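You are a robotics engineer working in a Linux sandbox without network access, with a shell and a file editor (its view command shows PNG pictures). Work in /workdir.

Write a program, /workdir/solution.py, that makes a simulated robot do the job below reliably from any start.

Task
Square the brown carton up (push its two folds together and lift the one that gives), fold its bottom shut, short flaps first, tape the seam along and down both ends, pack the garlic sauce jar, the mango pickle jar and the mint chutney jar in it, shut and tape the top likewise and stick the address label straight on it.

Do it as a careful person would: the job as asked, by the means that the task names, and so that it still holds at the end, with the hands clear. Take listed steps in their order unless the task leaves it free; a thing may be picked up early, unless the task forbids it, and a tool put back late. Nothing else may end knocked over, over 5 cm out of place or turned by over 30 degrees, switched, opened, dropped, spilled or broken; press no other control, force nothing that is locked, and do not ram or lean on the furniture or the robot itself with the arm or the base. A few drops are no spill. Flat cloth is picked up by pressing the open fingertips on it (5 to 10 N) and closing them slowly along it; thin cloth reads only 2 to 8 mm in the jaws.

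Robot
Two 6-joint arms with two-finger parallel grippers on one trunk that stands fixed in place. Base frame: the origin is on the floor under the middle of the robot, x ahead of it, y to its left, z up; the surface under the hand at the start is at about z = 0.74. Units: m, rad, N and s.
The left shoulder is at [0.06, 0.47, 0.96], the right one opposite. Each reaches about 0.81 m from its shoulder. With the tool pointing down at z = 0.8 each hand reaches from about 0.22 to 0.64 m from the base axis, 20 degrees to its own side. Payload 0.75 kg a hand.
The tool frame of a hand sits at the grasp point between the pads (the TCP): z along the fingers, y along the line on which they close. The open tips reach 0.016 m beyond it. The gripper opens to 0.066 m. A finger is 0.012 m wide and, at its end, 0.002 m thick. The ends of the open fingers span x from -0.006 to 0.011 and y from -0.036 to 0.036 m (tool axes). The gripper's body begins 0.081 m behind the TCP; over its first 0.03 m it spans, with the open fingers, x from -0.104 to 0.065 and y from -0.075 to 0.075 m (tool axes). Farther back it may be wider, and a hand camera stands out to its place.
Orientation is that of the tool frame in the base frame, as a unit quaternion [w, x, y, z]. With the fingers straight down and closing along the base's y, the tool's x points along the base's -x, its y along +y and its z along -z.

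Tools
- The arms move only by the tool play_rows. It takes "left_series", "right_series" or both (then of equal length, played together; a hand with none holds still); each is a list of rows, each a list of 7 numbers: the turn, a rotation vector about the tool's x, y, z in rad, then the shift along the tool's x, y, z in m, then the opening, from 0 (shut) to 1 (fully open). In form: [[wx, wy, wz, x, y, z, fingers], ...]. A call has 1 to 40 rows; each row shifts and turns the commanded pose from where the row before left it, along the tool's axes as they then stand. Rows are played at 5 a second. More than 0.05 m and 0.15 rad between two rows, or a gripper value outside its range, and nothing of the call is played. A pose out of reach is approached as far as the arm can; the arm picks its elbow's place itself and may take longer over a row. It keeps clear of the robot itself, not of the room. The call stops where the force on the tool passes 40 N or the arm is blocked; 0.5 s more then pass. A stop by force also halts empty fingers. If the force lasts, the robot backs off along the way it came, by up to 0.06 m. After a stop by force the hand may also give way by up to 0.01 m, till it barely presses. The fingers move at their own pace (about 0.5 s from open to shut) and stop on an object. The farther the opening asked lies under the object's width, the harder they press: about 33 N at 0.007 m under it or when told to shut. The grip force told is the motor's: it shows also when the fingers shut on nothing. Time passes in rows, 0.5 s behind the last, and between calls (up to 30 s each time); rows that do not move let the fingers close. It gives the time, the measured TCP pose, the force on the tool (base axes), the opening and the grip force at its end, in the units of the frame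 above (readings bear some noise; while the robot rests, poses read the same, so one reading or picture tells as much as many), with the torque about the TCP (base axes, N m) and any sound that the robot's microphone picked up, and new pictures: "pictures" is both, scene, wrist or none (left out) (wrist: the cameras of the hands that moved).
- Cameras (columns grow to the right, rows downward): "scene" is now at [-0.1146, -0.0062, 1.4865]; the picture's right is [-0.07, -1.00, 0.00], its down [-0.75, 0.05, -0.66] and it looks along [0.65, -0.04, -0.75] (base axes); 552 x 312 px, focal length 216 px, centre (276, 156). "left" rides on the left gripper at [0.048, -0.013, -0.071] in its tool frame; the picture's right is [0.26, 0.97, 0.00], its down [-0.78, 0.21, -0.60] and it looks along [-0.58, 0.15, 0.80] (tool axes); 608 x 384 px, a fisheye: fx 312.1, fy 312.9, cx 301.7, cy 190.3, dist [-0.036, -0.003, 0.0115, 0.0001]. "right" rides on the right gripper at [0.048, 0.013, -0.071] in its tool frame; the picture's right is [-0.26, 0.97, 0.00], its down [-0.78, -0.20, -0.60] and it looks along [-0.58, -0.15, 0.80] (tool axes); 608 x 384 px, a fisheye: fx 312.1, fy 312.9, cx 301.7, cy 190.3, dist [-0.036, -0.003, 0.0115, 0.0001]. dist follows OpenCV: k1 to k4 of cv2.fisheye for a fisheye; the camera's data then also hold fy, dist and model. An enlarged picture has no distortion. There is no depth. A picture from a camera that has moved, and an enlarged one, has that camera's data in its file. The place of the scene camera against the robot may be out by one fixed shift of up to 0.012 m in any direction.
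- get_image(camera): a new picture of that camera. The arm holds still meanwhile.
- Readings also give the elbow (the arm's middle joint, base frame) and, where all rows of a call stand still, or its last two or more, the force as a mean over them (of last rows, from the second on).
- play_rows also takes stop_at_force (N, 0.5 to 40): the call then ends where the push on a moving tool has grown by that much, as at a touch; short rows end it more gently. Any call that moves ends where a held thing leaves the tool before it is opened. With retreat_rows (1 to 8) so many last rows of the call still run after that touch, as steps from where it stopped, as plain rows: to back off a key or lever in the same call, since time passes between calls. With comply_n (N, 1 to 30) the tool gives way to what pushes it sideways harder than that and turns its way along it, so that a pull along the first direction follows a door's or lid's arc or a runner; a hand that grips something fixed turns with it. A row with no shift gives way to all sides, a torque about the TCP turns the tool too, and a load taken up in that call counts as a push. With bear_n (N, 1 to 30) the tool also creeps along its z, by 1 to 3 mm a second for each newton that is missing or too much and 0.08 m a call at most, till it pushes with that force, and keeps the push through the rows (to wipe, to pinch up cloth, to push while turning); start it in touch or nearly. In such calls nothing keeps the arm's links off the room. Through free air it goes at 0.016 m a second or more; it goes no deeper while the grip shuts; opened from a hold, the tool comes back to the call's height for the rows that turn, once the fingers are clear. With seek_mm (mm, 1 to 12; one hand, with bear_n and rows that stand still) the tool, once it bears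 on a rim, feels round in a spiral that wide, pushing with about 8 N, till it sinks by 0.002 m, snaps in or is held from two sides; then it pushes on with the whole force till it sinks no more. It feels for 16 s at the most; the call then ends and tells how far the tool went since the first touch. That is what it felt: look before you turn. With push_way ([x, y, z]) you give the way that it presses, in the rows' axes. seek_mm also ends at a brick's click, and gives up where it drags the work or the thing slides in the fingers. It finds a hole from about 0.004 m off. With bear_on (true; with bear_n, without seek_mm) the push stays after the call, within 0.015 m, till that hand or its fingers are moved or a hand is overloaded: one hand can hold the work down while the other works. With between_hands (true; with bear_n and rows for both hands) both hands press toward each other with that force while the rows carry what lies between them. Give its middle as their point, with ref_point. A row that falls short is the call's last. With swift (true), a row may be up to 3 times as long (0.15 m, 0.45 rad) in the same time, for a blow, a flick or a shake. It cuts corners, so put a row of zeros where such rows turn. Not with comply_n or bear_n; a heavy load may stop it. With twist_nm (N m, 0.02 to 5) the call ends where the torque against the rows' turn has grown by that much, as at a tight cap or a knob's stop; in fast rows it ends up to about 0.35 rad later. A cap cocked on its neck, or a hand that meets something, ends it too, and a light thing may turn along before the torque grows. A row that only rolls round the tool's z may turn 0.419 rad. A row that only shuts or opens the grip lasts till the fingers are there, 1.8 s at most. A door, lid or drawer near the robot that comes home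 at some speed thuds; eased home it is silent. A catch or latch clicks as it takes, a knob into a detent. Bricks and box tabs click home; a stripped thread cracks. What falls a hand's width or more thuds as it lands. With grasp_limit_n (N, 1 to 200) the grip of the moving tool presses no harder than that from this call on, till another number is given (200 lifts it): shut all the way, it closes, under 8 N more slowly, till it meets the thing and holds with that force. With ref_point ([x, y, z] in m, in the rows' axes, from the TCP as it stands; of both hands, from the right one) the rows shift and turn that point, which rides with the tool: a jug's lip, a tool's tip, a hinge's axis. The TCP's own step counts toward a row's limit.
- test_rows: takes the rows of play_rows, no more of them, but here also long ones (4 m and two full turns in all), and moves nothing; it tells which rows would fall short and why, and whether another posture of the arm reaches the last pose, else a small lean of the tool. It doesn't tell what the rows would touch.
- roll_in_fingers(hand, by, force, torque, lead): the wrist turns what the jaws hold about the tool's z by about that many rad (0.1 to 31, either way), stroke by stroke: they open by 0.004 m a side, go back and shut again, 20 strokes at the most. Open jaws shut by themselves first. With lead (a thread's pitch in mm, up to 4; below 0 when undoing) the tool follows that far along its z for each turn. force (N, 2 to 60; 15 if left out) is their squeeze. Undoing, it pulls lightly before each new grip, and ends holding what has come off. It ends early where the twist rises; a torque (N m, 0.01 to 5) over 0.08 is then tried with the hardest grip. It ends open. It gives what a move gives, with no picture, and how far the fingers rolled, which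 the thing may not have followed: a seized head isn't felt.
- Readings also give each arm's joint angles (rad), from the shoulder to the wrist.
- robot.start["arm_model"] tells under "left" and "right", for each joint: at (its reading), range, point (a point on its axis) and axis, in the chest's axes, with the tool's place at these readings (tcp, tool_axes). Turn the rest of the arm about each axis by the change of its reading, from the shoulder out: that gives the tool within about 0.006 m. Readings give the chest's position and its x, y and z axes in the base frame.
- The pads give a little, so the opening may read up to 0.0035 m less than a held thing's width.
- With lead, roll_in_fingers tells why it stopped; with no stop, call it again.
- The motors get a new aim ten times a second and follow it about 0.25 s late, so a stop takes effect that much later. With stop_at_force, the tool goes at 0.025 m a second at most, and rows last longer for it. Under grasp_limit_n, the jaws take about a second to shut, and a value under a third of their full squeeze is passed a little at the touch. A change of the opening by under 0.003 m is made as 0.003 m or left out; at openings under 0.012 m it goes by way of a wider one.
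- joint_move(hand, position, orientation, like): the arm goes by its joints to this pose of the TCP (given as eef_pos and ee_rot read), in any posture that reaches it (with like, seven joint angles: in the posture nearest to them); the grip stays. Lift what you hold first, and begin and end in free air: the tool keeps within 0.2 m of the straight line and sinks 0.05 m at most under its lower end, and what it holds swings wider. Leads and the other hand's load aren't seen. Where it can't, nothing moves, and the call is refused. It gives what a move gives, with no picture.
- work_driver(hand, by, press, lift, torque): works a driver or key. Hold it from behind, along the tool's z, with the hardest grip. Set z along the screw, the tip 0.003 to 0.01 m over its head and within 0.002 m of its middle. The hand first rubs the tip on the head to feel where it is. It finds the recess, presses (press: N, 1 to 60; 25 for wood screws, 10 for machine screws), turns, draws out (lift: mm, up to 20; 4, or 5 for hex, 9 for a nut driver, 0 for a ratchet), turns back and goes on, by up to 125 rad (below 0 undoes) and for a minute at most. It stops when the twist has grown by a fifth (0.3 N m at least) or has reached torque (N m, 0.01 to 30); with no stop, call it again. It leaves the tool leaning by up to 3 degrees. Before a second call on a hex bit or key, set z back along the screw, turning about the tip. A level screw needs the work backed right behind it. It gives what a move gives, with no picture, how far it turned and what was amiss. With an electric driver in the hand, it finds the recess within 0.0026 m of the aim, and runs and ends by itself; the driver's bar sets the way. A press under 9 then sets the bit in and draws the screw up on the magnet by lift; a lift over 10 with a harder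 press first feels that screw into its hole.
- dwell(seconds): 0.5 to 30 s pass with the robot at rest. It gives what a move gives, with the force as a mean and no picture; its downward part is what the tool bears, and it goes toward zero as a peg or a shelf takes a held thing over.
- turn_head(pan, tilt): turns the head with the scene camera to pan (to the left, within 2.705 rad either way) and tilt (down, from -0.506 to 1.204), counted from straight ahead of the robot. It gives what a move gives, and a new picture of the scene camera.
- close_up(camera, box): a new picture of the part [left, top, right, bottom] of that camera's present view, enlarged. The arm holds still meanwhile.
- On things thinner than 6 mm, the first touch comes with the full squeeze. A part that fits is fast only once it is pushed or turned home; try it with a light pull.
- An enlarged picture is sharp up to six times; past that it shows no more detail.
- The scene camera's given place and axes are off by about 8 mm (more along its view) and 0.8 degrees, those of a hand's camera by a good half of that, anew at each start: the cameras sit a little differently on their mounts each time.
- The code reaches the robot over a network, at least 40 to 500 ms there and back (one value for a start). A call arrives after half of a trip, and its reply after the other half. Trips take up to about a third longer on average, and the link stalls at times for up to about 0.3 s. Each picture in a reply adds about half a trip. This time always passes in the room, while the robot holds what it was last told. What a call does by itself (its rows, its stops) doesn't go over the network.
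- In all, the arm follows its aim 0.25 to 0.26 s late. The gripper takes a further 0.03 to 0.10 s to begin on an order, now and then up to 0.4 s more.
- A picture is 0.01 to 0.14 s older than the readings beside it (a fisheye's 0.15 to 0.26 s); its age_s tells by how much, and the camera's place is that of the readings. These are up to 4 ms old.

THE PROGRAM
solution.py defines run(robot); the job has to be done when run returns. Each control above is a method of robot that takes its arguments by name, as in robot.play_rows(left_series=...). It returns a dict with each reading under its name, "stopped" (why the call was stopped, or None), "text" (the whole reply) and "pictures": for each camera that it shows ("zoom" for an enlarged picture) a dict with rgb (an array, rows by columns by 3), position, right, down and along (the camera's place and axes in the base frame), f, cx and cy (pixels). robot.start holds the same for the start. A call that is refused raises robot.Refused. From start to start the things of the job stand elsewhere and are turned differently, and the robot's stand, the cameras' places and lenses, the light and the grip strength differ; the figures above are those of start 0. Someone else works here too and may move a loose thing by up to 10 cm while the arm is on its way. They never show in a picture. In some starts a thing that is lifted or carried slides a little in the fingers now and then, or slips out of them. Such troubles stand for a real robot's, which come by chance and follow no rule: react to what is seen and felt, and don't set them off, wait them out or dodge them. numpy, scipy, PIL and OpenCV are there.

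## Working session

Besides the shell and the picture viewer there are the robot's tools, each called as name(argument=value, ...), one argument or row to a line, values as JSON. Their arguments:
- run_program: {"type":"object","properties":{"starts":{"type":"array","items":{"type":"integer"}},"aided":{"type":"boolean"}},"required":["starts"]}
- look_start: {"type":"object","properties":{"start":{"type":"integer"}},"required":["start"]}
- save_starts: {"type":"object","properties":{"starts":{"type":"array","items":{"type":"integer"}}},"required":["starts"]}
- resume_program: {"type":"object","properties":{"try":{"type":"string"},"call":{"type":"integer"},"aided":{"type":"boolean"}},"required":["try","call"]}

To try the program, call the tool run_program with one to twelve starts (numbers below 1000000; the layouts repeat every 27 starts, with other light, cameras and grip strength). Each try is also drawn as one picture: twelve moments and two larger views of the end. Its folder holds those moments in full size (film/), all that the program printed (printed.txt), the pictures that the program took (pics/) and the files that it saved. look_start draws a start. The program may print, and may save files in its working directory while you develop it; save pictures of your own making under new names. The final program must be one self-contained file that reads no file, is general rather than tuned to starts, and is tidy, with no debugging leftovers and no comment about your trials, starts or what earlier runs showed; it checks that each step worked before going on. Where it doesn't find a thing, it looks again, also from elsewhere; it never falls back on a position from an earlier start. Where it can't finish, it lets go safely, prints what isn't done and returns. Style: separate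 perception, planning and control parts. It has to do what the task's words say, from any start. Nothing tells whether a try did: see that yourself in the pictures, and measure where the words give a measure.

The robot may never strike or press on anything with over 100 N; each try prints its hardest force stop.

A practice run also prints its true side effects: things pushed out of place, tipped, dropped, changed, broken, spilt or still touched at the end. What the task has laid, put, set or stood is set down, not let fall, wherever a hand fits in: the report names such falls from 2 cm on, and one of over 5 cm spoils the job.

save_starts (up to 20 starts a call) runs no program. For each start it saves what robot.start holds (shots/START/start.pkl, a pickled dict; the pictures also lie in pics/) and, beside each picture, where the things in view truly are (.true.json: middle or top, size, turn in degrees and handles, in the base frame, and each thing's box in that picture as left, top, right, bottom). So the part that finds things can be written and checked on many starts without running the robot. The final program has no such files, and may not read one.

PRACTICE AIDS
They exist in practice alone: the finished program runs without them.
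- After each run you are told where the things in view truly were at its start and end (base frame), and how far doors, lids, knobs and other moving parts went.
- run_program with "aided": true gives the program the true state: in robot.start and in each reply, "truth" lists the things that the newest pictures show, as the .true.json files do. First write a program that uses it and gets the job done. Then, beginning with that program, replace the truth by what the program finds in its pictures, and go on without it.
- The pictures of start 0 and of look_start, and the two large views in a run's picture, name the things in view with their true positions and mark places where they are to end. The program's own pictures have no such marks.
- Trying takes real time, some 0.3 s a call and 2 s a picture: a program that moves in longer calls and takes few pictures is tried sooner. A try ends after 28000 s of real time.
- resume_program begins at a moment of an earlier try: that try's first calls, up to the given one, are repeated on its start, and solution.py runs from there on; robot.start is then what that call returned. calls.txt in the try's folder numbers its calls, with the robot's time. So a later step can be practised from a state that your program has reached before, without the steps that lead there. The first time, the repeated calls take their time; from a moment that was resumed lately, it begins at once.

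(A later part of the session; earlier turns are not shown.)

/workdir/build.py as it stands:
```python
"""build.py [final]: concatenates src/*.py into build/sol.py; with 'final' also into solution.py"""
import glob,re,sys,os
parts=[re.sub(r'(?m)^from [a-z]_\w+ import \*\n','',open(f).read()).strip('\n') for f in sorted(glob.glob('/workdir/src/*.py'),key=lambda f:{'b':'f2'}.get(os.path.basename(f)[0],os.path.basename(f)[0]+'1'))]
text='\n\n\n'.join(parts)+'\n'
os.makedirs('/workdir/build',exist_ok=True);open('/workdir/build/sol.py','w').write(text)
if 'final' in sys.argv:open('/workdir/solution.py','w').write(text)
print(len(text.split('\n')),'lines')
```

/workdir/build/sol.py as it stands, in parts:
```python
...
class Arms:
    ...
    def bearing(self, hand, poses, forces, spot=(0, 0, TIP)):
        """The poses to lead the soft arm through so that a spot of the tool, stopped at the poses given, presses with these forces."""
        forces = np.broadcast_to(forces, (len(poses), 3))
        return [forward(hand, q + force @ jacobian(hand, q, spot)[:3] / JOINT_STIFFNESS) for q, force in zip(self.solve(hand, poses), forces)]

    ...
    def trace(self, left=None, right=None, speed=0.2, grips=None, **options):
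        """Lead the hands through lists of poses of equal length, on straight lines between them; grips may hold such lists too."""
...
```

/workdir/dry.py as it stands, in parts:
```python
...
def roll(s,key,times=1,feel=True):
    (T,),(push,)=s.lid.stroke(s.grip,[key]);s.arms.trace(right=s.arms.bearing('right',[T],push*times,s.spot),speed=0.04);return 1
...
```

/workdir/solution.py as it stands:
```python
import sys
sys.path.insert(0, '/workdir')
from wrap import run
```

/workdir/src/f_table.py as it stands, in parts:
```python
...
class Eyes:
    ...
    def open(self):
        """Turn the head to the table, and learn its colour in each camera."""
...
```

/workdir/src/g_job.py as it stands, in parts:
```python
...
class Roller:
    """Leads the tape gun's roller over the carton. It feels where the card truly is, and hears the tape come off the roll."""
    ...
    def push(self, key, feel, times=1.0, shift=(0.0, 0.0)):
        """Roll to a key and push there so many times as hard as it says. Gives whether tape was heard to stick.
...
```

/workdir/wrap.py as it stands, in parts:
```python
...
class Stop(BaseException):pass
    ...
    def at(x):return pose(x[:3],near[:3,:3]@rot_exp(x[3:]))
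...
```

```bash
cd /workdir && cat cfg.json && cat dry.py
```

```text
{"hook":"/workdir/tmp/h4.py","troubles":5,"limit":1500}
"""Kinematic dry run with believed perception: python3 dry.py LAYOUT.."""
import sys,os,json,pickle,time
import wrap
from wrap import *
class Fake:
    class Refused(Exception):pass
    def __init__(s,n):
        s.start=pickle.load(open(f'/workdir/shots/{n}/start.pkl','rb'));s.t=0
        s.th={t['name']:t for c in('left','right','scene') for t in json.load(open(f'/workdir/shots/{n}/pics/000_{c}.true.json'))['things']}
        for k in range(102,113):
            if k%27==n and os.path.exists(f'/workdir/runs/081_start{k}/cal.pkl'):s.th={**pickle.load(open(f'/workdir/runs/081_start{k}/cal.pkl','rb'))['truth'],**s.th}
        import glob
        for d in sorted(glob.glob('/workdir/runs/0[89][569]*_start*')+glob.glob('/workdir/runs/09*_start*')):
            if int(d.split('start')[1])%27==n and os.path.exists(d+'/replies.pkl'):
                with open(d+'/replies.pkl','rb') as f:
                    for _ in range(8):
                        r=pickle.load(f)[3]
                        if not isinstance(r,str):s.th={**{t['name']:t for t in r.get('truth',[])},**s.th}
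                break
        s.th.setdefault('carton leaflet',dict(name='carton leaflet',centre=[0.8,-0.1,0],yaw=-90))
        if 'red tape gun' not in s.th:print('no gun');s.th['red tape gun']=dict(name='red tape gun',centre=[0.477,-0.486,0],yaw=10)
        s.q={h:np.array(s.start[h+'_joint angles'])[[0,1,3,4,5,6]] for h in HANDS};s.g={h:1 for h in HANDS}
        s.T={h:forward(h,s.q[h]) for h in HANDS};s.m=dict(s.q)
    def reply(s,**k):
        r=dict(time_s=round(s.t,1),stopped=None,text='heard: rip',pictures={})
        for h in HANDS:
            T=forward(h,s.m[h]);x,y,z,w=Rotation.from_matrix(T[:3,:3]).as_quat()
            r.update({h+'_eef_pos':list(T[:3,3]),h+'_ee_rot':[w,x,y,z],h+'_finger_gap':max(s.g[h]*JAW,G.width.get(h,0)),h+'_joint angles':list(np.insert(s.m[h],2,0))})
        r.update(k);return r
    def play_rows(s,left_series=None,right_series=None,**k):
        for h,rows in zip(HANDS,(left_series,right_series)):
            for r in rows or []:
                assert len(rows)<=40 and np.linalg.norm(r[:3])<=0.15 and np.linalg.norm(r[3:6])<=0.05 and 0<=r[6]<=1,r
                s.T[h]=s.T[h]@pose(r[3:6],rot_exp(r[:3]));q=inverse(h,s.T[h],s.q[h])
                if not within_limits(q,0):log('LIMIT',h,q);continue
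                if np.abs(q-s.q[h]).max()>0.7:log('JUMP',h,s.q[h],q)
                s.q[h]=q;s.g[h]=r[6];sag,band=joint_lag(h,q);s.m[h]=np.clip(s.m[h],q+sag-band,q+sag+band)
                if r[6]>0.1:G.width[h]=0
        s.t+=0.2*len(left_series or right_series)+0.9
        return s.reply()
    def joint_move(s,hand,position,orientation,like=None):
        w,x,y,z=orientation;s.T[hand]=pose(position,Rotation.from_quat([x,y,z,w]).as_matrix());s.q[hand]=inverse(hand,s.T[hand],np.array(like)[[0,1,3,4,5,6]]);s.t+=0.9;return s.reply()
    def dwell(s,seconds):s.t+=seconds;return s.reply()
G.width={};G.save=False
def look_round(s):
    s.home();th=G.robot.r.th;t=s.table;P=lambda n,z,dy=0:pose([*th[n]['centre'][:2],z],rot(Z,th[n]['yaw']+dy))
    t.edge=pickle.load(open('/workdir/tmp/edges.pkl','rb'))[G.n][0] if os.path.exists('/workdir/tmp/edges.pkl') else 0.25
    t.gun=s.gun_place=P('red tape gun',GUN_HEIGHT);t.label=P('address label',TABLE+LABEL_HEIGHT,90);t.board=P('preserves board',TABLE)
    t.leaflet=P('carton leaflet',TABLE,90);t.leaflet=t.leaflet@pose([-0.088,0,0],np.eye(3))
    t.jars={n:np.array(th[n]['centre'])-0.033*Z for n in LIDS}
    K=true_carton(list(th.values()))[0];t.carton=lying_flat(K[:3,3],yaw_of(K[:3,0]));log(desc(t.carton),t.edge,short(t.leaflet),yaw_of(t.leaflet[:3,0]),yaw_of(t.label[:3,0]))
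    s.eyes.look=lambda *a:None
    class Cal:mount=lambda s,h:None
    s.eyes.calibration=Cal()
Job.look_round=look_round
Table.find_grip=lambda s,g:drooped(g,8)
Table.find_tape=lambda s:(np.ones(11,bool),np.ones(3,bool))
def roll(s,key,times=1,feel=True):
    (T,),(push,)=s.lid.stroke(s.grip,[key]);s.arms.trace(right=s.arms.bearing('right',[T],push*times,s.spot),speed=0.04);return 1
Roller.roll=roll
def find_carton(s,*a):s.perhaps=();log('carton',desc(s.carton))
Table.find_carton=find_carton;Table.carton_is_still=lambda s:True
Table.find_jar=Table.find_gun=Table.find_label=lambda *a:0.0
Table.label_at=lambda *a:None;Table.jar_stands=lambda *a:True;Table.confirm_label=lambda *a:None
_g=Arms.grasp
def grasp(s,hand,name,least,most,*a,**k):G.width[hand]=(least+most)/2;return _g(s,hand,name,least,most,*a,**k)
Arms.grasp=grasp
Job.lift_fold=lambda s,tube:(20,0.048)
if __name__=='__main__':
    for n in map(int,sys.argv[1:]):
        os.makedirs(f'/workdir/tmp/dry{n}',exist_ok=True);os.chdir(f'/workdir/tmp/dry{n}');G.out=open('log.txt','w');G.n=n;G.step=0;G.order=-1;G.depth=0;print('layout',n);run(Fake(n),{'until':99})
```

```bash
cd /workdir && wc -l src/* && cat src/g_job.py | sed -n 1,420p
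```

```text
      0 src/__pycache__
    211 src/a_geometry.py
    260 src/b_control.py
    135 src/c_space.py
    755 src/d_plan.py
    504 src/e_see.py
    223 src/f_table.py
    674 src/g_job.py
   2762 totalwc: src/__pycache__: Is a directory
```

```bash
cd /workdir && sed -n 1,340p src/g_job.py
```

```text
from b_control import *
from f_table import *

# ======================================================================
# Control: moving about the table
# ======================================================================

class Worker:
    """Moves the hands about the table without touching what is known to be on it."""

    def __init__(self, robot):
        self.arms = Arms(robot)
        self.eyes = Eyes(robot, self.arms)
        self.table = Table(self.eyes)

    def balls(self, hand, q=None, opening=0.0):
        arm = self.arms.arm[hand]
        return arm_balls(hand, arm.aim if q is None else q, max(opening, self.arms.gap(hand) / JAW), arm.load)

    def routes(self, goals, grips):
        """Free routes to these joint angles for one arm after the other, in the order given."""
        blocks = self.table.all_blocks() + [TABLE_TOP]
        where, routes = {h: self.arms.arm[h].aim for h in HANDS}, {}
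        for h, goal in goals:
            other = self.balls(OTHER[h], where[OTHER[h]], grips[OTHER[h]])

            def gap(q):
                balls = self.balls(h, q, grips[h])
                return min(room_gap(balls, blocks), own_gap(h, balls), ball_gap(balls, other))

            routes[h], where[h] = find_route(where[h], goal, gap), goal
        return routes

    def go(self, left=None, right=None, grips=None):
        """Bring the arms to these joint angles by free ways, together where that is safe. Fingers that hold something stay shut."""
        goals = [(h, q) for h, q in zip(HANDS, (left, right)) if q is not None]
        grips = {h: arm.opening if arm.holds else (grips or {}).get(h, arm.opening) for h, arm in self.arms.arm.items()}
        try:
            routes = self.routes(goals, grips)
        except Trouble:
            routes = self.routes(goals[::-1], grips)
        swept = [np.vstack([self.balls(h, q, grips[h]) for a, b in zip([self.arms.arm[h].aim] + r, r) for q in between(a, b, 0.2)])
                 for h, r in routes.items()]
        for turn in [routes] if len(routes) == 2 and ball_gap(*swept) > 0.02 else [{h: r} for h, r in routes.items()]:
            self.arms.swing(**turn, grips=grips)

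    def away(self, hand):
        return np.abs(self.arms.arm[hand].aim - postures(hand, HOME[hand])[0]).max() > 0.1

    def home(self, *hands):
        self.go(**{h: postures(h, HOME[h])[0] for h in hands or HANDS if self.away(h)})

    def start(self, *ways, exact=True):
        """Bring the hands to where these ways begin."""
        self.go(**{way.hand: way.path[0] for way in ways}, grips={way.hand: way.grips[0] for way in ways})
        for way in ways if exact else ():
            self.arms.settle(way.hand, within=0.002, tries=3)

    def lead(self, ways, first, last=None, speed=0.06):
        """Lead the hands through a stretch of their ways."""
        self.arms.trace(**{way.hand: way.poses[first:last] for way in ways}, speed=speed, grips={way.hand: way.grips[first:last] for way in ways})

    def press(self, hand, T, force):
        """Touch down at a pose and bear on it."""
        self.arms.trace(**{hand: [T] + self.arms.bearing(hand, [T], -force * Z)}, speed=0.045)

    def approach(self, name, plan, find, hover):
        """Bring a hand along its way to a thing, up to the pose hover(way). It looks again as it goes, since things get moved."""
        way = best_way(plan(), "the " + name)
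        for _ in range(5):
            self.start(way)
            hand, moved = way.hand, find(way.hand)
            old, way = way, best_way(plan(), "the " + name, way)
            if moved < 0.02 and way.begins_like(old):
                self.arms.move(**{hand: hover(way)}, speed=0.12)
                self.arms.settle(hand)
                if find(hand) < 0.007:
                    return way
                self.arms.move(**{hand: way.poses[0]}, speed=0.12)
                way = best_way(plan(), "the " + name, way)
        raise Trouble(f"the {name} does not stay where it is seen")

    def meet_carton(self, plan, exact=True):
        """Bring the hands to the start of the first ways that a plan gives. If the carton is moved meanwhile, plan again."""
        table = self.table
        for _ in range(3):
            before, ways = table.carton, plan()
            self.start(*ways[:2], exact=exact)
            if table.carton_is_still():
                return ways
            self.home()
            table.find_carton()
            if alike(before.K, table.carton.K):
                self.start(*ways[:2], exact=exact)
                return ways
        raise Trouble("the carton does not stay where it is seen")

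    def withdraw(self, *hands):
        """Draw hands back and up from wherever they are, together."""
        arms, ways = self.arms, {}
        arms.rest(*hands)
        for hand in hands:
            if arms.arm[hand].holds in (None, "carton"):
                arms.release(hand, min(arms.gap(hand) / JAW + 0.3, 1.0))
            T, q = arms.aim(hand), arms.arm[hand].aim
            for back, up in ((0.02 if arms.arm[hand].holds else 0.05, 0.08), (0.02, 0.1), (0.05, 0.05), (0.0, 0.06), (0.03, 0.02)):
                poses = [T] + [shifted(T, -back * T[:3, 2] + rise * Z) for rise in (0.005, up)]
                path = joint_path(hand, q, [blend(a, b, t) for a, b in zip(poses, poses[1:]) for t in np.linspace(0.1, 1, 10)], 0.01, 0.3)
                if path and hand not in ways:
                    ways[hand] = poses[1:]
        if ways:
            arms.trace(**ways, speed=0.08)


class Roller:
    """Leads the tape gun's roller over the carton. It feels where the card truly is, and hears the tape come off the roll."""

    # Where else to push when no tape sticks, across and along the way: the gun may have slid in the fingers.
    TRIES = ((0, 0.005), (0.011, 0.002), (-0.011, 0.002), (0.022, 0.002), (-0.022, 0.002))

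    def __init__(self, arms, lid, grip):
        self.arms, self.lid, self.grip = arms, lid, grip
        self.spot, self.gap = apply(np.linalg.inv(grip), ROLLER), arms.gap("right")
        self.aside = self.deeper = 0.0
        self.misses = 0
        arms.heard = []

    def torn(self):
        return "snap" in self.arms.heard

    def lead(self, keys, speed=0.05):
        """Lead the roller through the air."""
        self.deeper = 0.0
        self.arms.trace(right=[shifted(T, self.aside * self.lid.T[:3, 1]) for T in self.lid.stroke(self.grip, keys)[0]], speed=speed)

    def at(self, key, across=0.0, along=0.0):
        """The hand's pose with the roller on the card near a key of the way, and the push there."""
        (T,), (push,), side = *self.lid.stroke(self.grip, [key]), self.lid.T[:3, 1]
        return shifted(T, (self.aside + across) * side + along * np.cross(side, unit(push)) + self.deeper * unit(push)), push

    def hop(self, *places):
        """Lift the roller off the card and pass over these places."""
        self.arms.trace(right=[shifted(T, -0.012 * unit(push)) for T, push in places], speed=0.05)

    def push(self, key, feel, times=1.0, shift=(0.0, 0.0)):
        """Roll to a key and push there so many times as hard as it says. Gives whether tape was heard to stick.

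        The gun prises the jaws apart when it is pushed as hard as they can hold."""
        arms, rips = self.arms, self.arms.heard.count("rip")
        for _ in range(3):
            goal, push = self.at(key, *shift)
            arms.trace(right=arms.bearing("right", [goal], push * times, self.spot), speed=0.04)
            off, prised = arms.spot("right", self.spot) - apply(goal, self.spot), arms.gap("right") - self.gap
            beyond = off @ unit(push)
            if prised > 0.0025 or abs(self.deeper) > 0.03 or np.linalg.norm(off) > 0.02 + abs(beyond):
                raise Trouble("the gun's roller does not run as it should")
            if not feel or -0.002 < beyond < (0.002 if prised < 0.001 else 1.0):
                break
            self.deeper += np.clip(beyond, -0.006, 0.008)
        return arms.heard.count("rip") > rips

    def stick(self, key, feel):
        """Stick one length of tape down. Gives whether it was heard to."""
        if self.push(key, feel):
            return True
        for last, shift in zip(((0, 0),) + self.TRIES, self.TRIES):
            self.hop(self.at(key, *last), self.at(key, *shift))
            if self.push(key, feel, 1.2, shift):
                self.aside += shift[0]
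                return True
        self.hop(self.at(key, *self.TRIES[-1]), self.at(key))
        return False

    def lay(self, keys, hops=False):
        """Lay a length of tape at each key, rolling or hopping from one to the next. Gives how many have stuck.

        At the last key before an edge the roller could run over it, so it does not feel for the card there."""
        count = 0
        for last, key in zip([None] + keys, keys):
            if hops and last:
                self.hop(self.at(last), self.at(key))
            stuck = self.stick(key, key not in (self.lid.UP[-1], self.lid.TOP[-1]))
            count, self.misses = count + stuck, 0 if stuck else self.misses + 1
            if self.misses > 2:
                raise Trouble("the tape does not stick")
        return count


# ======================================================================
# Control: the job
# ======================================================================

class Job(Worker):
    """The steps of the job. Each goes by what is seen, so it can be taken again after trouble."""

    def __init__(self, robot):
        super().__init__(robot)
        self.gun_place = self.gun_grip = self.jar_slant = self.label_flip = None
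        self.below_fold, self.chance = 0.001, np.random.default_rng(1)

    def steps(self):
        return [("looking the table over", self.look_round), ("squaring the carton up", self.square_up),
                ("folding the bottom shut", self.fold), ("taping the bottom", self.tape),
                ("turning the carton over", self.turn_over), ("packing the jars", self.pack),
                ("folding the top shut", self.fold), ("taping the top", lambda: self.tape(last=True)),
                ("sticking the label on", self.stick_label)]

    def run(self):
        steps = self.steps()
        for i, (name, step) in enumerate(steps):
            if not self.attempt(name, step):
                self.give_up()
                return print("Not done: " + ", ".join(name for name, _ in steps[i:]))
        print("The carton is packed, taped and labelled.")

    def attempt(self, name, step, tries=5):
        for turn in range(tries):
            try:
                if turn:
                    self.recover()
                step()
                return True
            except (Trouble, self.arms.robot.Refused) as trouble:
                print(f"Trouble in {name}: {trouble}")
        return False

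    def let_go(self):
        """Get clear, and put down what the hands hold where it came from."""
        if any(map(self.away, HANDS)):
            self.withdraw(*filter(self.away, HANDS))
        for hand, name in zip(HANDS, self.arms.held()):
            if name in self.table.jars:
                self.home(OTHER[hand])
                self.stand_jar(hand, self.table.jars[name], self.jar_slant)
            elif name == "tape gun":
                self.lay_gun(self.table.gun)
        self.home()

    def recover(self):
        self.let_go()
        if self.table.carton is not None:
            self.table.find_all()

    def give_up(self):
        try:
            self.let_go()
            if self.gun_place is not None and apart(self.table.gun, self.gun_place)[0] > 0.03:
                self.take_gun()
                self.lay_gun(self.gun_place)
                self.home()
        except (Trouble, self.arms.robot.Refused) as trouble:
            print(f"Trouble in letting go: {trouble}")

    # ---- looking round

    def look_round(self):
        """Find the things, and from views of the flat carton learn where the cameras and hands truly are."""
        arms, eyes, table = self.arms, self.eyes, self.table
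        self.home()
        eyes.open()
        table.survey()
        calibration = eyes.calibration
        calibration.seen_carton = table.carton
        calibration.add("scene", None, table.view_of_carton())
        for hand in HANDS:
            arms.set_zero(hand, np.zeros(6))
            for _ in range(3):
                for q in plan_views(hand, calibration.mount(hand), table.carton.middle(), table.all_blocks(), self.balls(OTHER[hand]), self.chance):
                    self.go(**{hand: q})
                    arms.dwell(0.5)
                    calibration.add(hand, eyes.joints(hand), eyes.look(hand))
                if calibration.count(hand) >= 6:
                    break
            self.home(hand)
        calibration.drop_strays()
        table.survey()
        if not alike(table.carton.K, calibration.carton().K, 0.4) or min(map(calibration.count, HANDS)) < 5:
            raise Trouble("the views of the carton do not agree")
        for hand in HANDS:
            arms.set_zero(hand, calibration.zero(hand))
        self.gun_place = table.gun

    # ---- moving the carton

    def bring(self, station):
        """See that the carton is where a kind of work can be done on it."""
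        table, least = self.table, 0.75 * station.enough
        for _ in range(4):
            here = station.merit(table.carton, table.blocks(), table.edge)
            if here > least:
                return
            goal, merit = station.place(table.carton, table.blocks(), table.edge)
            if here > 0 >= merit:
                return
            if merit < 0.6 * station.enough and self.move_gun_aside():
                continue
            if merit <= 0:
                raise Trouble("there is no place for the carton where the hands can work on it")
            self.carry(goal)
            least = min(0.05, merit / 2)
        raise Trouble("the carton does not come to its place")

    def carry(self, goal):
        """Bring the carton to a goal: flat, under the fingertips; else by a flap."""
        arms, table = self.arms, self.table
        ways = self.meet_carton(lambda: plan_move(table.carton, goal, table.blocks()), exact=not table.carton.flat())
        if table.carton.flat():
            arms.move(*(shifted(way.poses[1], 0.01 * Z) for way in ways), speed=0.08)
            arms.trace(*(arms.bearing(way.hand, way.poses[1:2], -7.0 * Z) for way in ways), speed=0.045)
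            table.expect(goal, table.carton)
            arms.trace(*(arms.bearing(way.hand, way.poses[2:-1], -7.0 * Z) for way in ways), speed=0.06)
        else:
            way, hand = ways[0], ways[0].hand
            arms.move(**{hand: way.poses[1]}, speed=0.08)
            arms.grasp(hand, "carton", 0.0012, 0.006)
            table.expect(goal.upright(), table.carton)
            arms.trace(**{hand: [shifted(T, 0.004 * Z) for T in way.poses[1:-1]]}, speed=0.12)
            arms.move(**{hand: way.poses[-2]}, speed=0.05)
            arms.release(hand, way.grips[0])
        arms.move(**{way.hand: way.poses[-1] for way in ways}, speed=0.1)
        self.home()
        table.find_carton()

    def turn_over(self):
        """Lay the carton on its side between both hands, then stand it on its shut end."""
        arms, table = self.arms, self.table
        if table.carton.stands() and min(table.carton.lower) < 45:
            goal = plan_turning(table.carton, table.blocks(), table.edge)
            end = goal.but(K=shifted(goal.K, 0.005 * Z))
            ways = self.meet_carton(lambda: plan_roll(table.carton.path_to(end, -90), table.blocks()))
            pushes = np.array([c.K[:3, 0] * 10.0 * (gap == 0) for c, gap in squeeze_steps(table.carton.path_to(end, -90))])
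            table.expect(goal, table.carton)
            arms.trace(*(arms.bearing(way.hand, way.poses, side * pushes)[1:] for way, side in zip(ways, (1, -1))), speed=0.07)
            self.home()
            table.find_carton()
            if table.carton.stands():
                raise Trouble("the carton has not turned")
        self.bring(PACKING)

    # ---- squaring up
```

```bash
cd /workdir && sed -n 340,680p src/g_job.py
```

```text
    # ---- squaring up

    def square_up(self):
        table = self.table
        for _ in range(6):
            if table.carton.square > 76:
                return
            if table.carton.flat():
                self.bring(SQUARING)
            tube = self.meet_carton(lambda: plan_squaring(table.carton, table.blocks()), exact=False)[0].note
            square = table.carton.square
            table.expect(*tube.outcomes(table.carton))
            self.touch_folds(tube, square)
            reached = self.lift_fold(tube) if square < 25 else (square, 0.0)
            if reached:
                self.bend(tube, reached)
            else:
                self.withdraw(*HANDS)
            self.home()
            table.find_carton(0.06)
        raise Trouble("the carton does not stay square")

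    def touch_folds(self, tube, square):
        """Feel for the table beside both folds. Then hold the right fingertip just under its fold and slide the carton against it."""
        arms = self.arms
        arms.move(*tube.beside(0.02))
        for depth in (0.005, 0.009, 0.013):
            arms.move(*tube.beside(-depth), speed=0.04)
            if min(arms.miss(h)[2] for h in HANDS) > 0.0025:
                break
        left, right = (arms.spot(h, tube.TIPS[h])[2] - TABLE for h in HANDS)
        fold = HINGE_LONG * X + tube.right_fold(square) + (right - (self.below_fold if square < 25 else 0.008)) * Z
        arms.move(tube.left([-0.012, 0, left - 0.002]), tube.right([HINGE_LONG + HINGE_SHORT + 0.012, 0, fold[2] + 0.012]), speed=0.1)
        arms.move(right=tube.right(fold + 0.01 * X), speed=0.03)
        arms.settle("right", along=Z, within=0.0008, tries=8)
        arms.rest("right")
        arms.move(left=tube.left([0.017, 0, left - 0.002]), speed=0.03)
        arms.rest("left")
        tube.align(*(arms.spot(h, tube.TIPS[h]) for h in HANDS), square)

    def lift_fold(self, tube):
        """Push the folds together and lift the right one till the carton gives. Gives the angle and the squeeze that it took, or None.

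        A fingertip that is too high slips over the fold, and one that is too low lifts the carton as a stiff plate."""
        arms = self.arms

        def span():
            return np.linalg.norm(np.subtract(*(arms.spot(h, tube.TIPS[h]) for h in HANDS)))

        flat = span()
        for square, squeeze in tube.LIFT:
            arms.move(right=tube.hands(square, 0, squeeze)[1], speed=0.03)
            if flat - span() > tube.span(FLAT) - tube.span(square) + 0.013:
                self.below_fold = min(self.below_fold + 0.001, 0.004)
                return None
            if square > 18 and flat - span() > 0.007:
                return square, squeeze
        self.below_fold = max(self.below_fold - 0.0012, -0.002)
        arms.move(right=tube.hands(3, 0, 0.0)[1], speed=0.05)
        return None

    def bend(self, tube, reached):
        """Bend the walls well past square, since they spring back, and ease them off."""
        arms, last = self.arms, np.array([reached[0], 0, reached[1], 0, 0])
        for key in [key for key in tube.BEND if key[0] > reached[0] + 5] + list(tube.EASE):
            arms.follow(*zip(*(tube.hands(*k) for k in np.linspace(last, key, 6)[1:])))
            last = key
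            if key == tube.BEND[-1]:
                arms.dwell(2)
        for hands, speed in zip(tube.leave(), (0.04, 0.15)):
            arms.move(*hands, speed=speed)

    # ---- folding

    def fold(self):
        """Fold the upper flaps, the short ones first. The long ones are left ajar over them."""
        table = self.table
        for _ in range(7):
            upper = table.carton.upper if table.carton.stands() else OPEN
            shorts, longs = (upper[LEFT], upper[RIGHT]), (upper[FAR], upper[NEAR])
            if min(longs) > 39 and min(shorts) > 55:
                return
            if min(shorts) < 30:
                self.bring(FOLDING)
                self.fold_shorts()
            elif min(shorts) < 55 or min(longs) < 12 or max(longs) < 27:
                self.bring(FOLDING)
                self.hook_longs()
            else:
                self.fold_longs()
            self.home()
            table.find_carton()
        raise Trouble("the flaps do not stay down")

    def fold_shorts(self):
        table = self.table
        ways = self.meet_carton(lambda: plan_shorts(table.carton, table.blocks()))
        table.expect(table.carton.but(upper=(0, 55, 0, 55)), table.carton)
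        self.lead(ways, 1)

    def hook_longs(self):
        """Hold the short flaps down and tip the far flap over them, from both ends. Then crease both long flaps, so that they keep them down."""
        arms, table, over = self.arms, self.table, 2 + Lid.ROLLS
        left, right, near = self.meet_carton(lambda: plan_hooks(table.carton, table.blocks()))
        table.expect(table.carton.but(upper=(38, 85, table.carton.upper[NEAR], 85)), table.carton)
        self.lead((left, right), 1, 2)
        arms.trace(*(arms.bearing(way.hand, way.poses[2:over], -10.0 * Z) for way in (left, right)), speed=0.04,
                   grips={way.hand: way.grips[2:over] for way in (left, right)})
        self.lead([right], over, over + 2, 0.04)
        arms.grasp("right", "carton", 0.0012, 0.006)
        self.lead([left], over)
        self.start(near)
        self.lead([near], 1, 2)
        arms.grasp("left", "carton", 0.0012, 0.006)
        table.expect(table.carton.folded(NEAR, 35), table.carton)
        arms.trace(near.poses[2:-2], right.poses[over + 2:-2], speed=0.05)
        for way in (near, right):
            arms.release(way.hand, way.grips[-2])
        self.lead((near, right), -2)

    def fold_longs(self):
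        table = self.table
        if merit_of(lambda: plan_longs(table.carton, table.blocks())) < 0.05:
            self.bring(FOLDING)
        ways = self.meet_carton(lambda: plan_longs(table.carton, table.blocks()))
        table.expect(table.carton.but(upper=AJAR), table.carton)
        self.lead(ways, 1, 4, 0.05)
        if max(np.linalg.norm(self.arms.miss(h)) for h in HANDS) > 0.018:
            self.arms.trace(*(way.poses[2::-1] for way in ways), speed=0.05)
            self.home()
            table.find_carton()
            self.bring(FOLDING)
            return self.hook_longs()
        self.lead(ways, 4, -1, 0.05)
        self.lead(ways, -1)

    # ---- jars

    def take_jar(self, hand, name, slant):
        arms, table = self.arms, self.table
        way = self.approach(name, lambda: plan_jar(hand, table.jars[name], slant, table.all_blocks(but=table.jars), table.jar_posts(but=[name])),
                            lambda hand: table.find_jar(name, hand), lambda way: shifted(way.poses[1], 0.035 * Z))
        arms.move(**{hand: way.poses[1]}, speed=0.06)
        arms.grasp(hand, name, 0.034, 0.045, held_balls(jar_grip(slant), JAR_BALLS))
        self.jar_slant = slant
        arms.move(**{hand: way.poses[0]}, speed=0.1)

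    def set_jar(self, way, foot):
        """Set the jar down on this spot and leave it. Gives whether it is seen to stand there."""
        arms, hand, name = self.arms, way.hand, self.arms.arm[way.hand].holds
        self.go(**{hand: way.path[0]})
        arms.trace(**{hand: way.poses[1:-1] + [shifted(way.poses[-1], 0.05 * Z)]}, speed=0.12)
        arms.settle(hand)
        arms.move(**{hand: shifted(way.poses[-1], -0.002 * Z)}, speed=0.04)
        arms.release(hand, way.grips[0])
        self.table.note_jar(name, foot)
        arms.move(**{hand: shifted(way.poses[-1], 0.035 * Z)}, speed=0.08)
        stands = self.table.jar_stands(foot, hand)
        arms.trace(**{hand: way.poses[-2::-1]}, speed=0.12)
        return stands

    def stand_jar(self, hand, foot, slant):
        table = self.table
        self.set_jar(best_way(plan_jar(hand, foot, slant, table.all_blocks(but=table.jars), table.jar_posts()), "stand a jar down"), foot)

    def pack(self):
        """Put the jars in with the right hand. Those that are too far for it, the left hand stands nearer first."""
        table = self.table
        while table.jars:
            self.bring(PACKING)
            name = min(table.jars, key=lambda n: np.linalg.norm(table.jars[n] - SHOULDER["right"]))
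            slant = plan_packing(table.carton, table.blocks(), len(table.packed))[0].note[0]
            others = table.all_blocks(but=table.jars)
            if merit_of(lambda: plan_jar("right", table.jars[name], slant, others, table.jar_posts(but=[name]))[:1]) < 0.35:
                relay = plan_relay(table.spots(), slant, table.all_blocks(but=[name, "board"]))
                self.take_jar("left", name, 20)
                self.stand_jar("left", relay, 20)
                self.home()
            self.take_jar("right", name, slant)
            way, = self.meet_carton(lambda: plan_packing(table.carton, table.blocks(), len(table.packed), slant))
            if not self.set_jar(way, way.note[1]):
                raise Trouble(f"the {name} is in the carton, but is not seen to stand")
            self.home()
            table.find_carton()

    # ---- taping

    def find_gun(self, hand):
        """Find the gun again. If someone has moved it, the place that it belongs in has moved with it."""
        old, moved = self.table.gun, self.table.find_gun(hand)
        if moved > 0.02:
            self.gun_place = pose(self.gun_place[:3, 3] + self.table.gun[:3, 3] - old[:3, 3], self.table.gun[:3, :3] @ old[:3, :3].T @ self.gun_place[:3, :3])
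        return moved

    def take_gun(self):
        arms, table = self.arms, self.table
        way = self.approach("tape gun", lambda: plan_gun(table.gun, GUN_GRIP, table.all_blocks(but=["tape gun"])), self.find_gun, lambda way: way.poses[1])
        arms.move(right=way.poses[2], speed=0.05)
        arms.grasp("right", "tape gun", 0.019, 0.025, held_balls(GUN_GRIP, GUN_BALLS))
        felt = np.linalg.inv(table.gun) @ arms.pose("right")
        self.gun_grip = pose([felt[0, 3], GUN_GRIP[1, 3], felt[2, 3]], GUN_GRIP[:3, :3])
        arms.arm["right"].burden = (GUN_WEIGHT, apply(np.linalg.inv(self.gun_grip), [0.02, 0, 0]))
        arms.trace(right=way.poses[1::-1], speed=0.1)

    def lay_gun(self, place):
        arms, table = self.arms, self.table
        way = best_way(plan_gun(place, self.gun_grip, table.all_blocks()), "the tape gun's place")
        self.go(right=way.path[0])
        arms.move(right=way.poses[1], speed=0.1)
        arms.move(right=way.poses[2], speed=0.04)
        arms.arm["right"].burden = None
        arms.move(right=way.poses[2])
        arms.release("right", way.grips[0])
        table.gun = place
        arms.trace(right=way.poses[1::-1], speed=0.1)
        table.find_gun("right")

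    def move_gun_aside(self):
        """Make room by laying the gun farther off for the time being. False if it is there already."""
        place = plan_gun_aside(self.gun_place, self.table.blocks(but=["tape gun"]))
        if self.table.gun[1, 3] < place[1, 3] + 0.025:
            return False
        self.take_gun()
        self.lay_gun(place)
        self.home()
        self.table.find_carton()
        return True

    def hold_lid(self, way):
        self.start(way)
        self.press("left", way.poses[1], 20.0)

    def leave_lid(self, way):
        self.arms.trace(left=way.poses[::-1], speed=0.06)
        self.home("left")

    def show_gun(self):
        """Hold the gun over the carton and see how it lies in the hand, since it droops when it is lifted. Gives the grip."""
        table = self.table
        self.meet_carton(lambda: plan_stroke(table.carton, self.gun_grip, table.blocks()), exact=False)
        return table.find_grip(self.gun_grip)

    def lay_strip(self):
        """Lay one strip from the right wall over the seam to the left wall. Gives how many lengths it reaches down both; 2 at most if it tore."""
        arms, table = self.arms, self.table
        grip = self.show_gun()
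        _, holder, steadier = plan_taping(table.carton, grip, table.blocks())
        lid = Lid(table.carton)
        roller = Roller(arms, lid, grip)
        roller.lead(lid.COME[:1], 0.15)
        table.expect(table.carton.but(upper=SHUT), table.carton)
        self.hold_lid(holder)
        roller.lead(lid.COME[1:], 0.08)
        arms.settle("right", 0.01 * lid.T[:3, 0], within=0.002)
        right = roller.lay(lid.UP)
        roller.lead(lid.ROUND)
        roller.lay(lid.TOP[:lid.TACKS])
        self.leave_lid(holder)
        roller.lay(lid.TOP[lid.TACKS:])
        self.hold_lid(steadier)
        roller.lead(lid.OVER)
        arms.settle("right", 0.008 * Z, within=0.002)
        reach = min(right, roller.lay(lid.DOWN, hops=True), 3 - roller.torn())
        roller.lead(lid.LEAVE, 0.08)
        self.leave_lid(steadier)
        return reach

    def tape(self, last=False):
        """Tape the seam and down both ends. Where a strip has not stuck all along, another is laid over it."""
        table, reach = self.table, 0
        for needed in (3, 3, 2):
            self.bring(TAPING)
            self.take_gun()
            reach = max(reach, self.lay_strip())
            self.lay_gun(self.gun_place if last else table.gun)
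            self.home()
            table.find_carton()
            if table.seam_is_taped() and reach >= needed:
                break
        else:
            raise Trouble("the tape has not stuck all along")
        table.expect(table.carton.but(upper=SHUT))
        if last and not alike(table.gun, self.gun_place, 2.5):
            self.take_gun()
            self.lay_gun(self.gun_place)
            self.home()

    # ---- label

    def peel_label(self):
        arms, table = self.arms, self.table
        way = self.approach("label", lambda: plan_peel(table.label, table.all_blocks(but=["label"])), table.find_label, lambda way: way.poses[1])
        arms.move(left=way.poses[2], speed=0.04)
        arms.grasp("left", "label", 0.0, 0.006, np.array([[0, 0, z, 0.035] for z in (0.03, 0.07)]))
        for T in way.poses[3:]:
            arms.move(left=T, speed=0.03)
        self.label_flip = way.note[1]
        if table.label_at(table.label, 0.01, 0) is not None:
            arms.release("left", way.grips[0])
            raise Trouble("the label has not come off")

    def stick_label(self):
        """Lay the label on one long flap with the left hand, and press it on with the right."""
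        arms, table = self.arms, self.table
        if arms.arm["left"].holds != "label":
            self.peel_label()
        presses = []

        def plan():
            lay, *presses[:] = plan_label(table.carton, self.label_flip, table.blocks())
            return [lay]

        lay, = self.meet_carton(plan)
        press = presses[0]
        arms.move(left=lay.poses[1])
        arms.settle("left")
        arms.arm["left"].hold(None)
        arms.trace(left=lay.poses[2:5], speed=0.04)
        self.start(press)
        self.press("right", press.poses[1], 8.0)
        arms.trace(right=press.poses[2:4], speed=0.05)
        self.press("right", press.poses[4], 8.0)
        arms.follow(left=[lay.poses[5]] * 3, grips={"left": lay.grips[5]})
        arms.move(left=lay.poses[6], speed=0.03)
        arms.move(left=lay.poses[7], speed=0.08)
        self.home("left")
        arms.trace(right=press.poses[5:7], speed=0.05)
        self.press("right", press.poses[7], 8.0)
        arms.move(right=press.poses[8], speed=0.06)
        self.home()
        table.confirm_label(lay.note)


def run(robot):
    Job(robot).run()
```

```bash
cd /workdir && python3 - <<'E'
s=open('dry.py').read()
s=s.replace("Table.find_tape=lambda s:(np.ones(11,bool),np.ones(3,bool))","Table.seam_is_taped=lambda s:True")
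a=s.index("def roll(s,key");b=s.index("def find_carton")
s=s[:a]+"""def push(s,key,feel,times=1.0,shift=(0,0)):
    goal,p=s.at(key,*shift);s.arms.trace(right=s.arms.bearing('right',[goal],p*times,s.spot),speed=0.04);return True
Roller.push=push
"""+s[b:]
open('dry.py','w').write(s)
E
python3 build.py && time python3 dry.py 2 21 && tail -3 tmp/dry2/log.txt tmp/dry21/log.txt; grep -c . tmp/dry2/log.txt; grep -i "trouble\|LIMIT\|JUMP" tmp/dry2/log.txt tmp/dry21/log.txt
```

```text
2762 lines
layout 2
12:19:09 [317] The carton is packed, taped and labelled.
steps 0:5 1:73 2:166 3:315 4:357 5:526 6:622 7:776 8:827 cpu 32 12:19:40
layout 21
12:19:40 [319] The carton is packed, taped and labelled.
steps 0:5 1:72 2:166 3:316 4:356 5:526 6:614 7:770 8:822 cpu 62 12:20:12
132
real	1m4.414s
user	1m1.780s
sys	0m0.484s
tail: option used in invalid context -- 3
```

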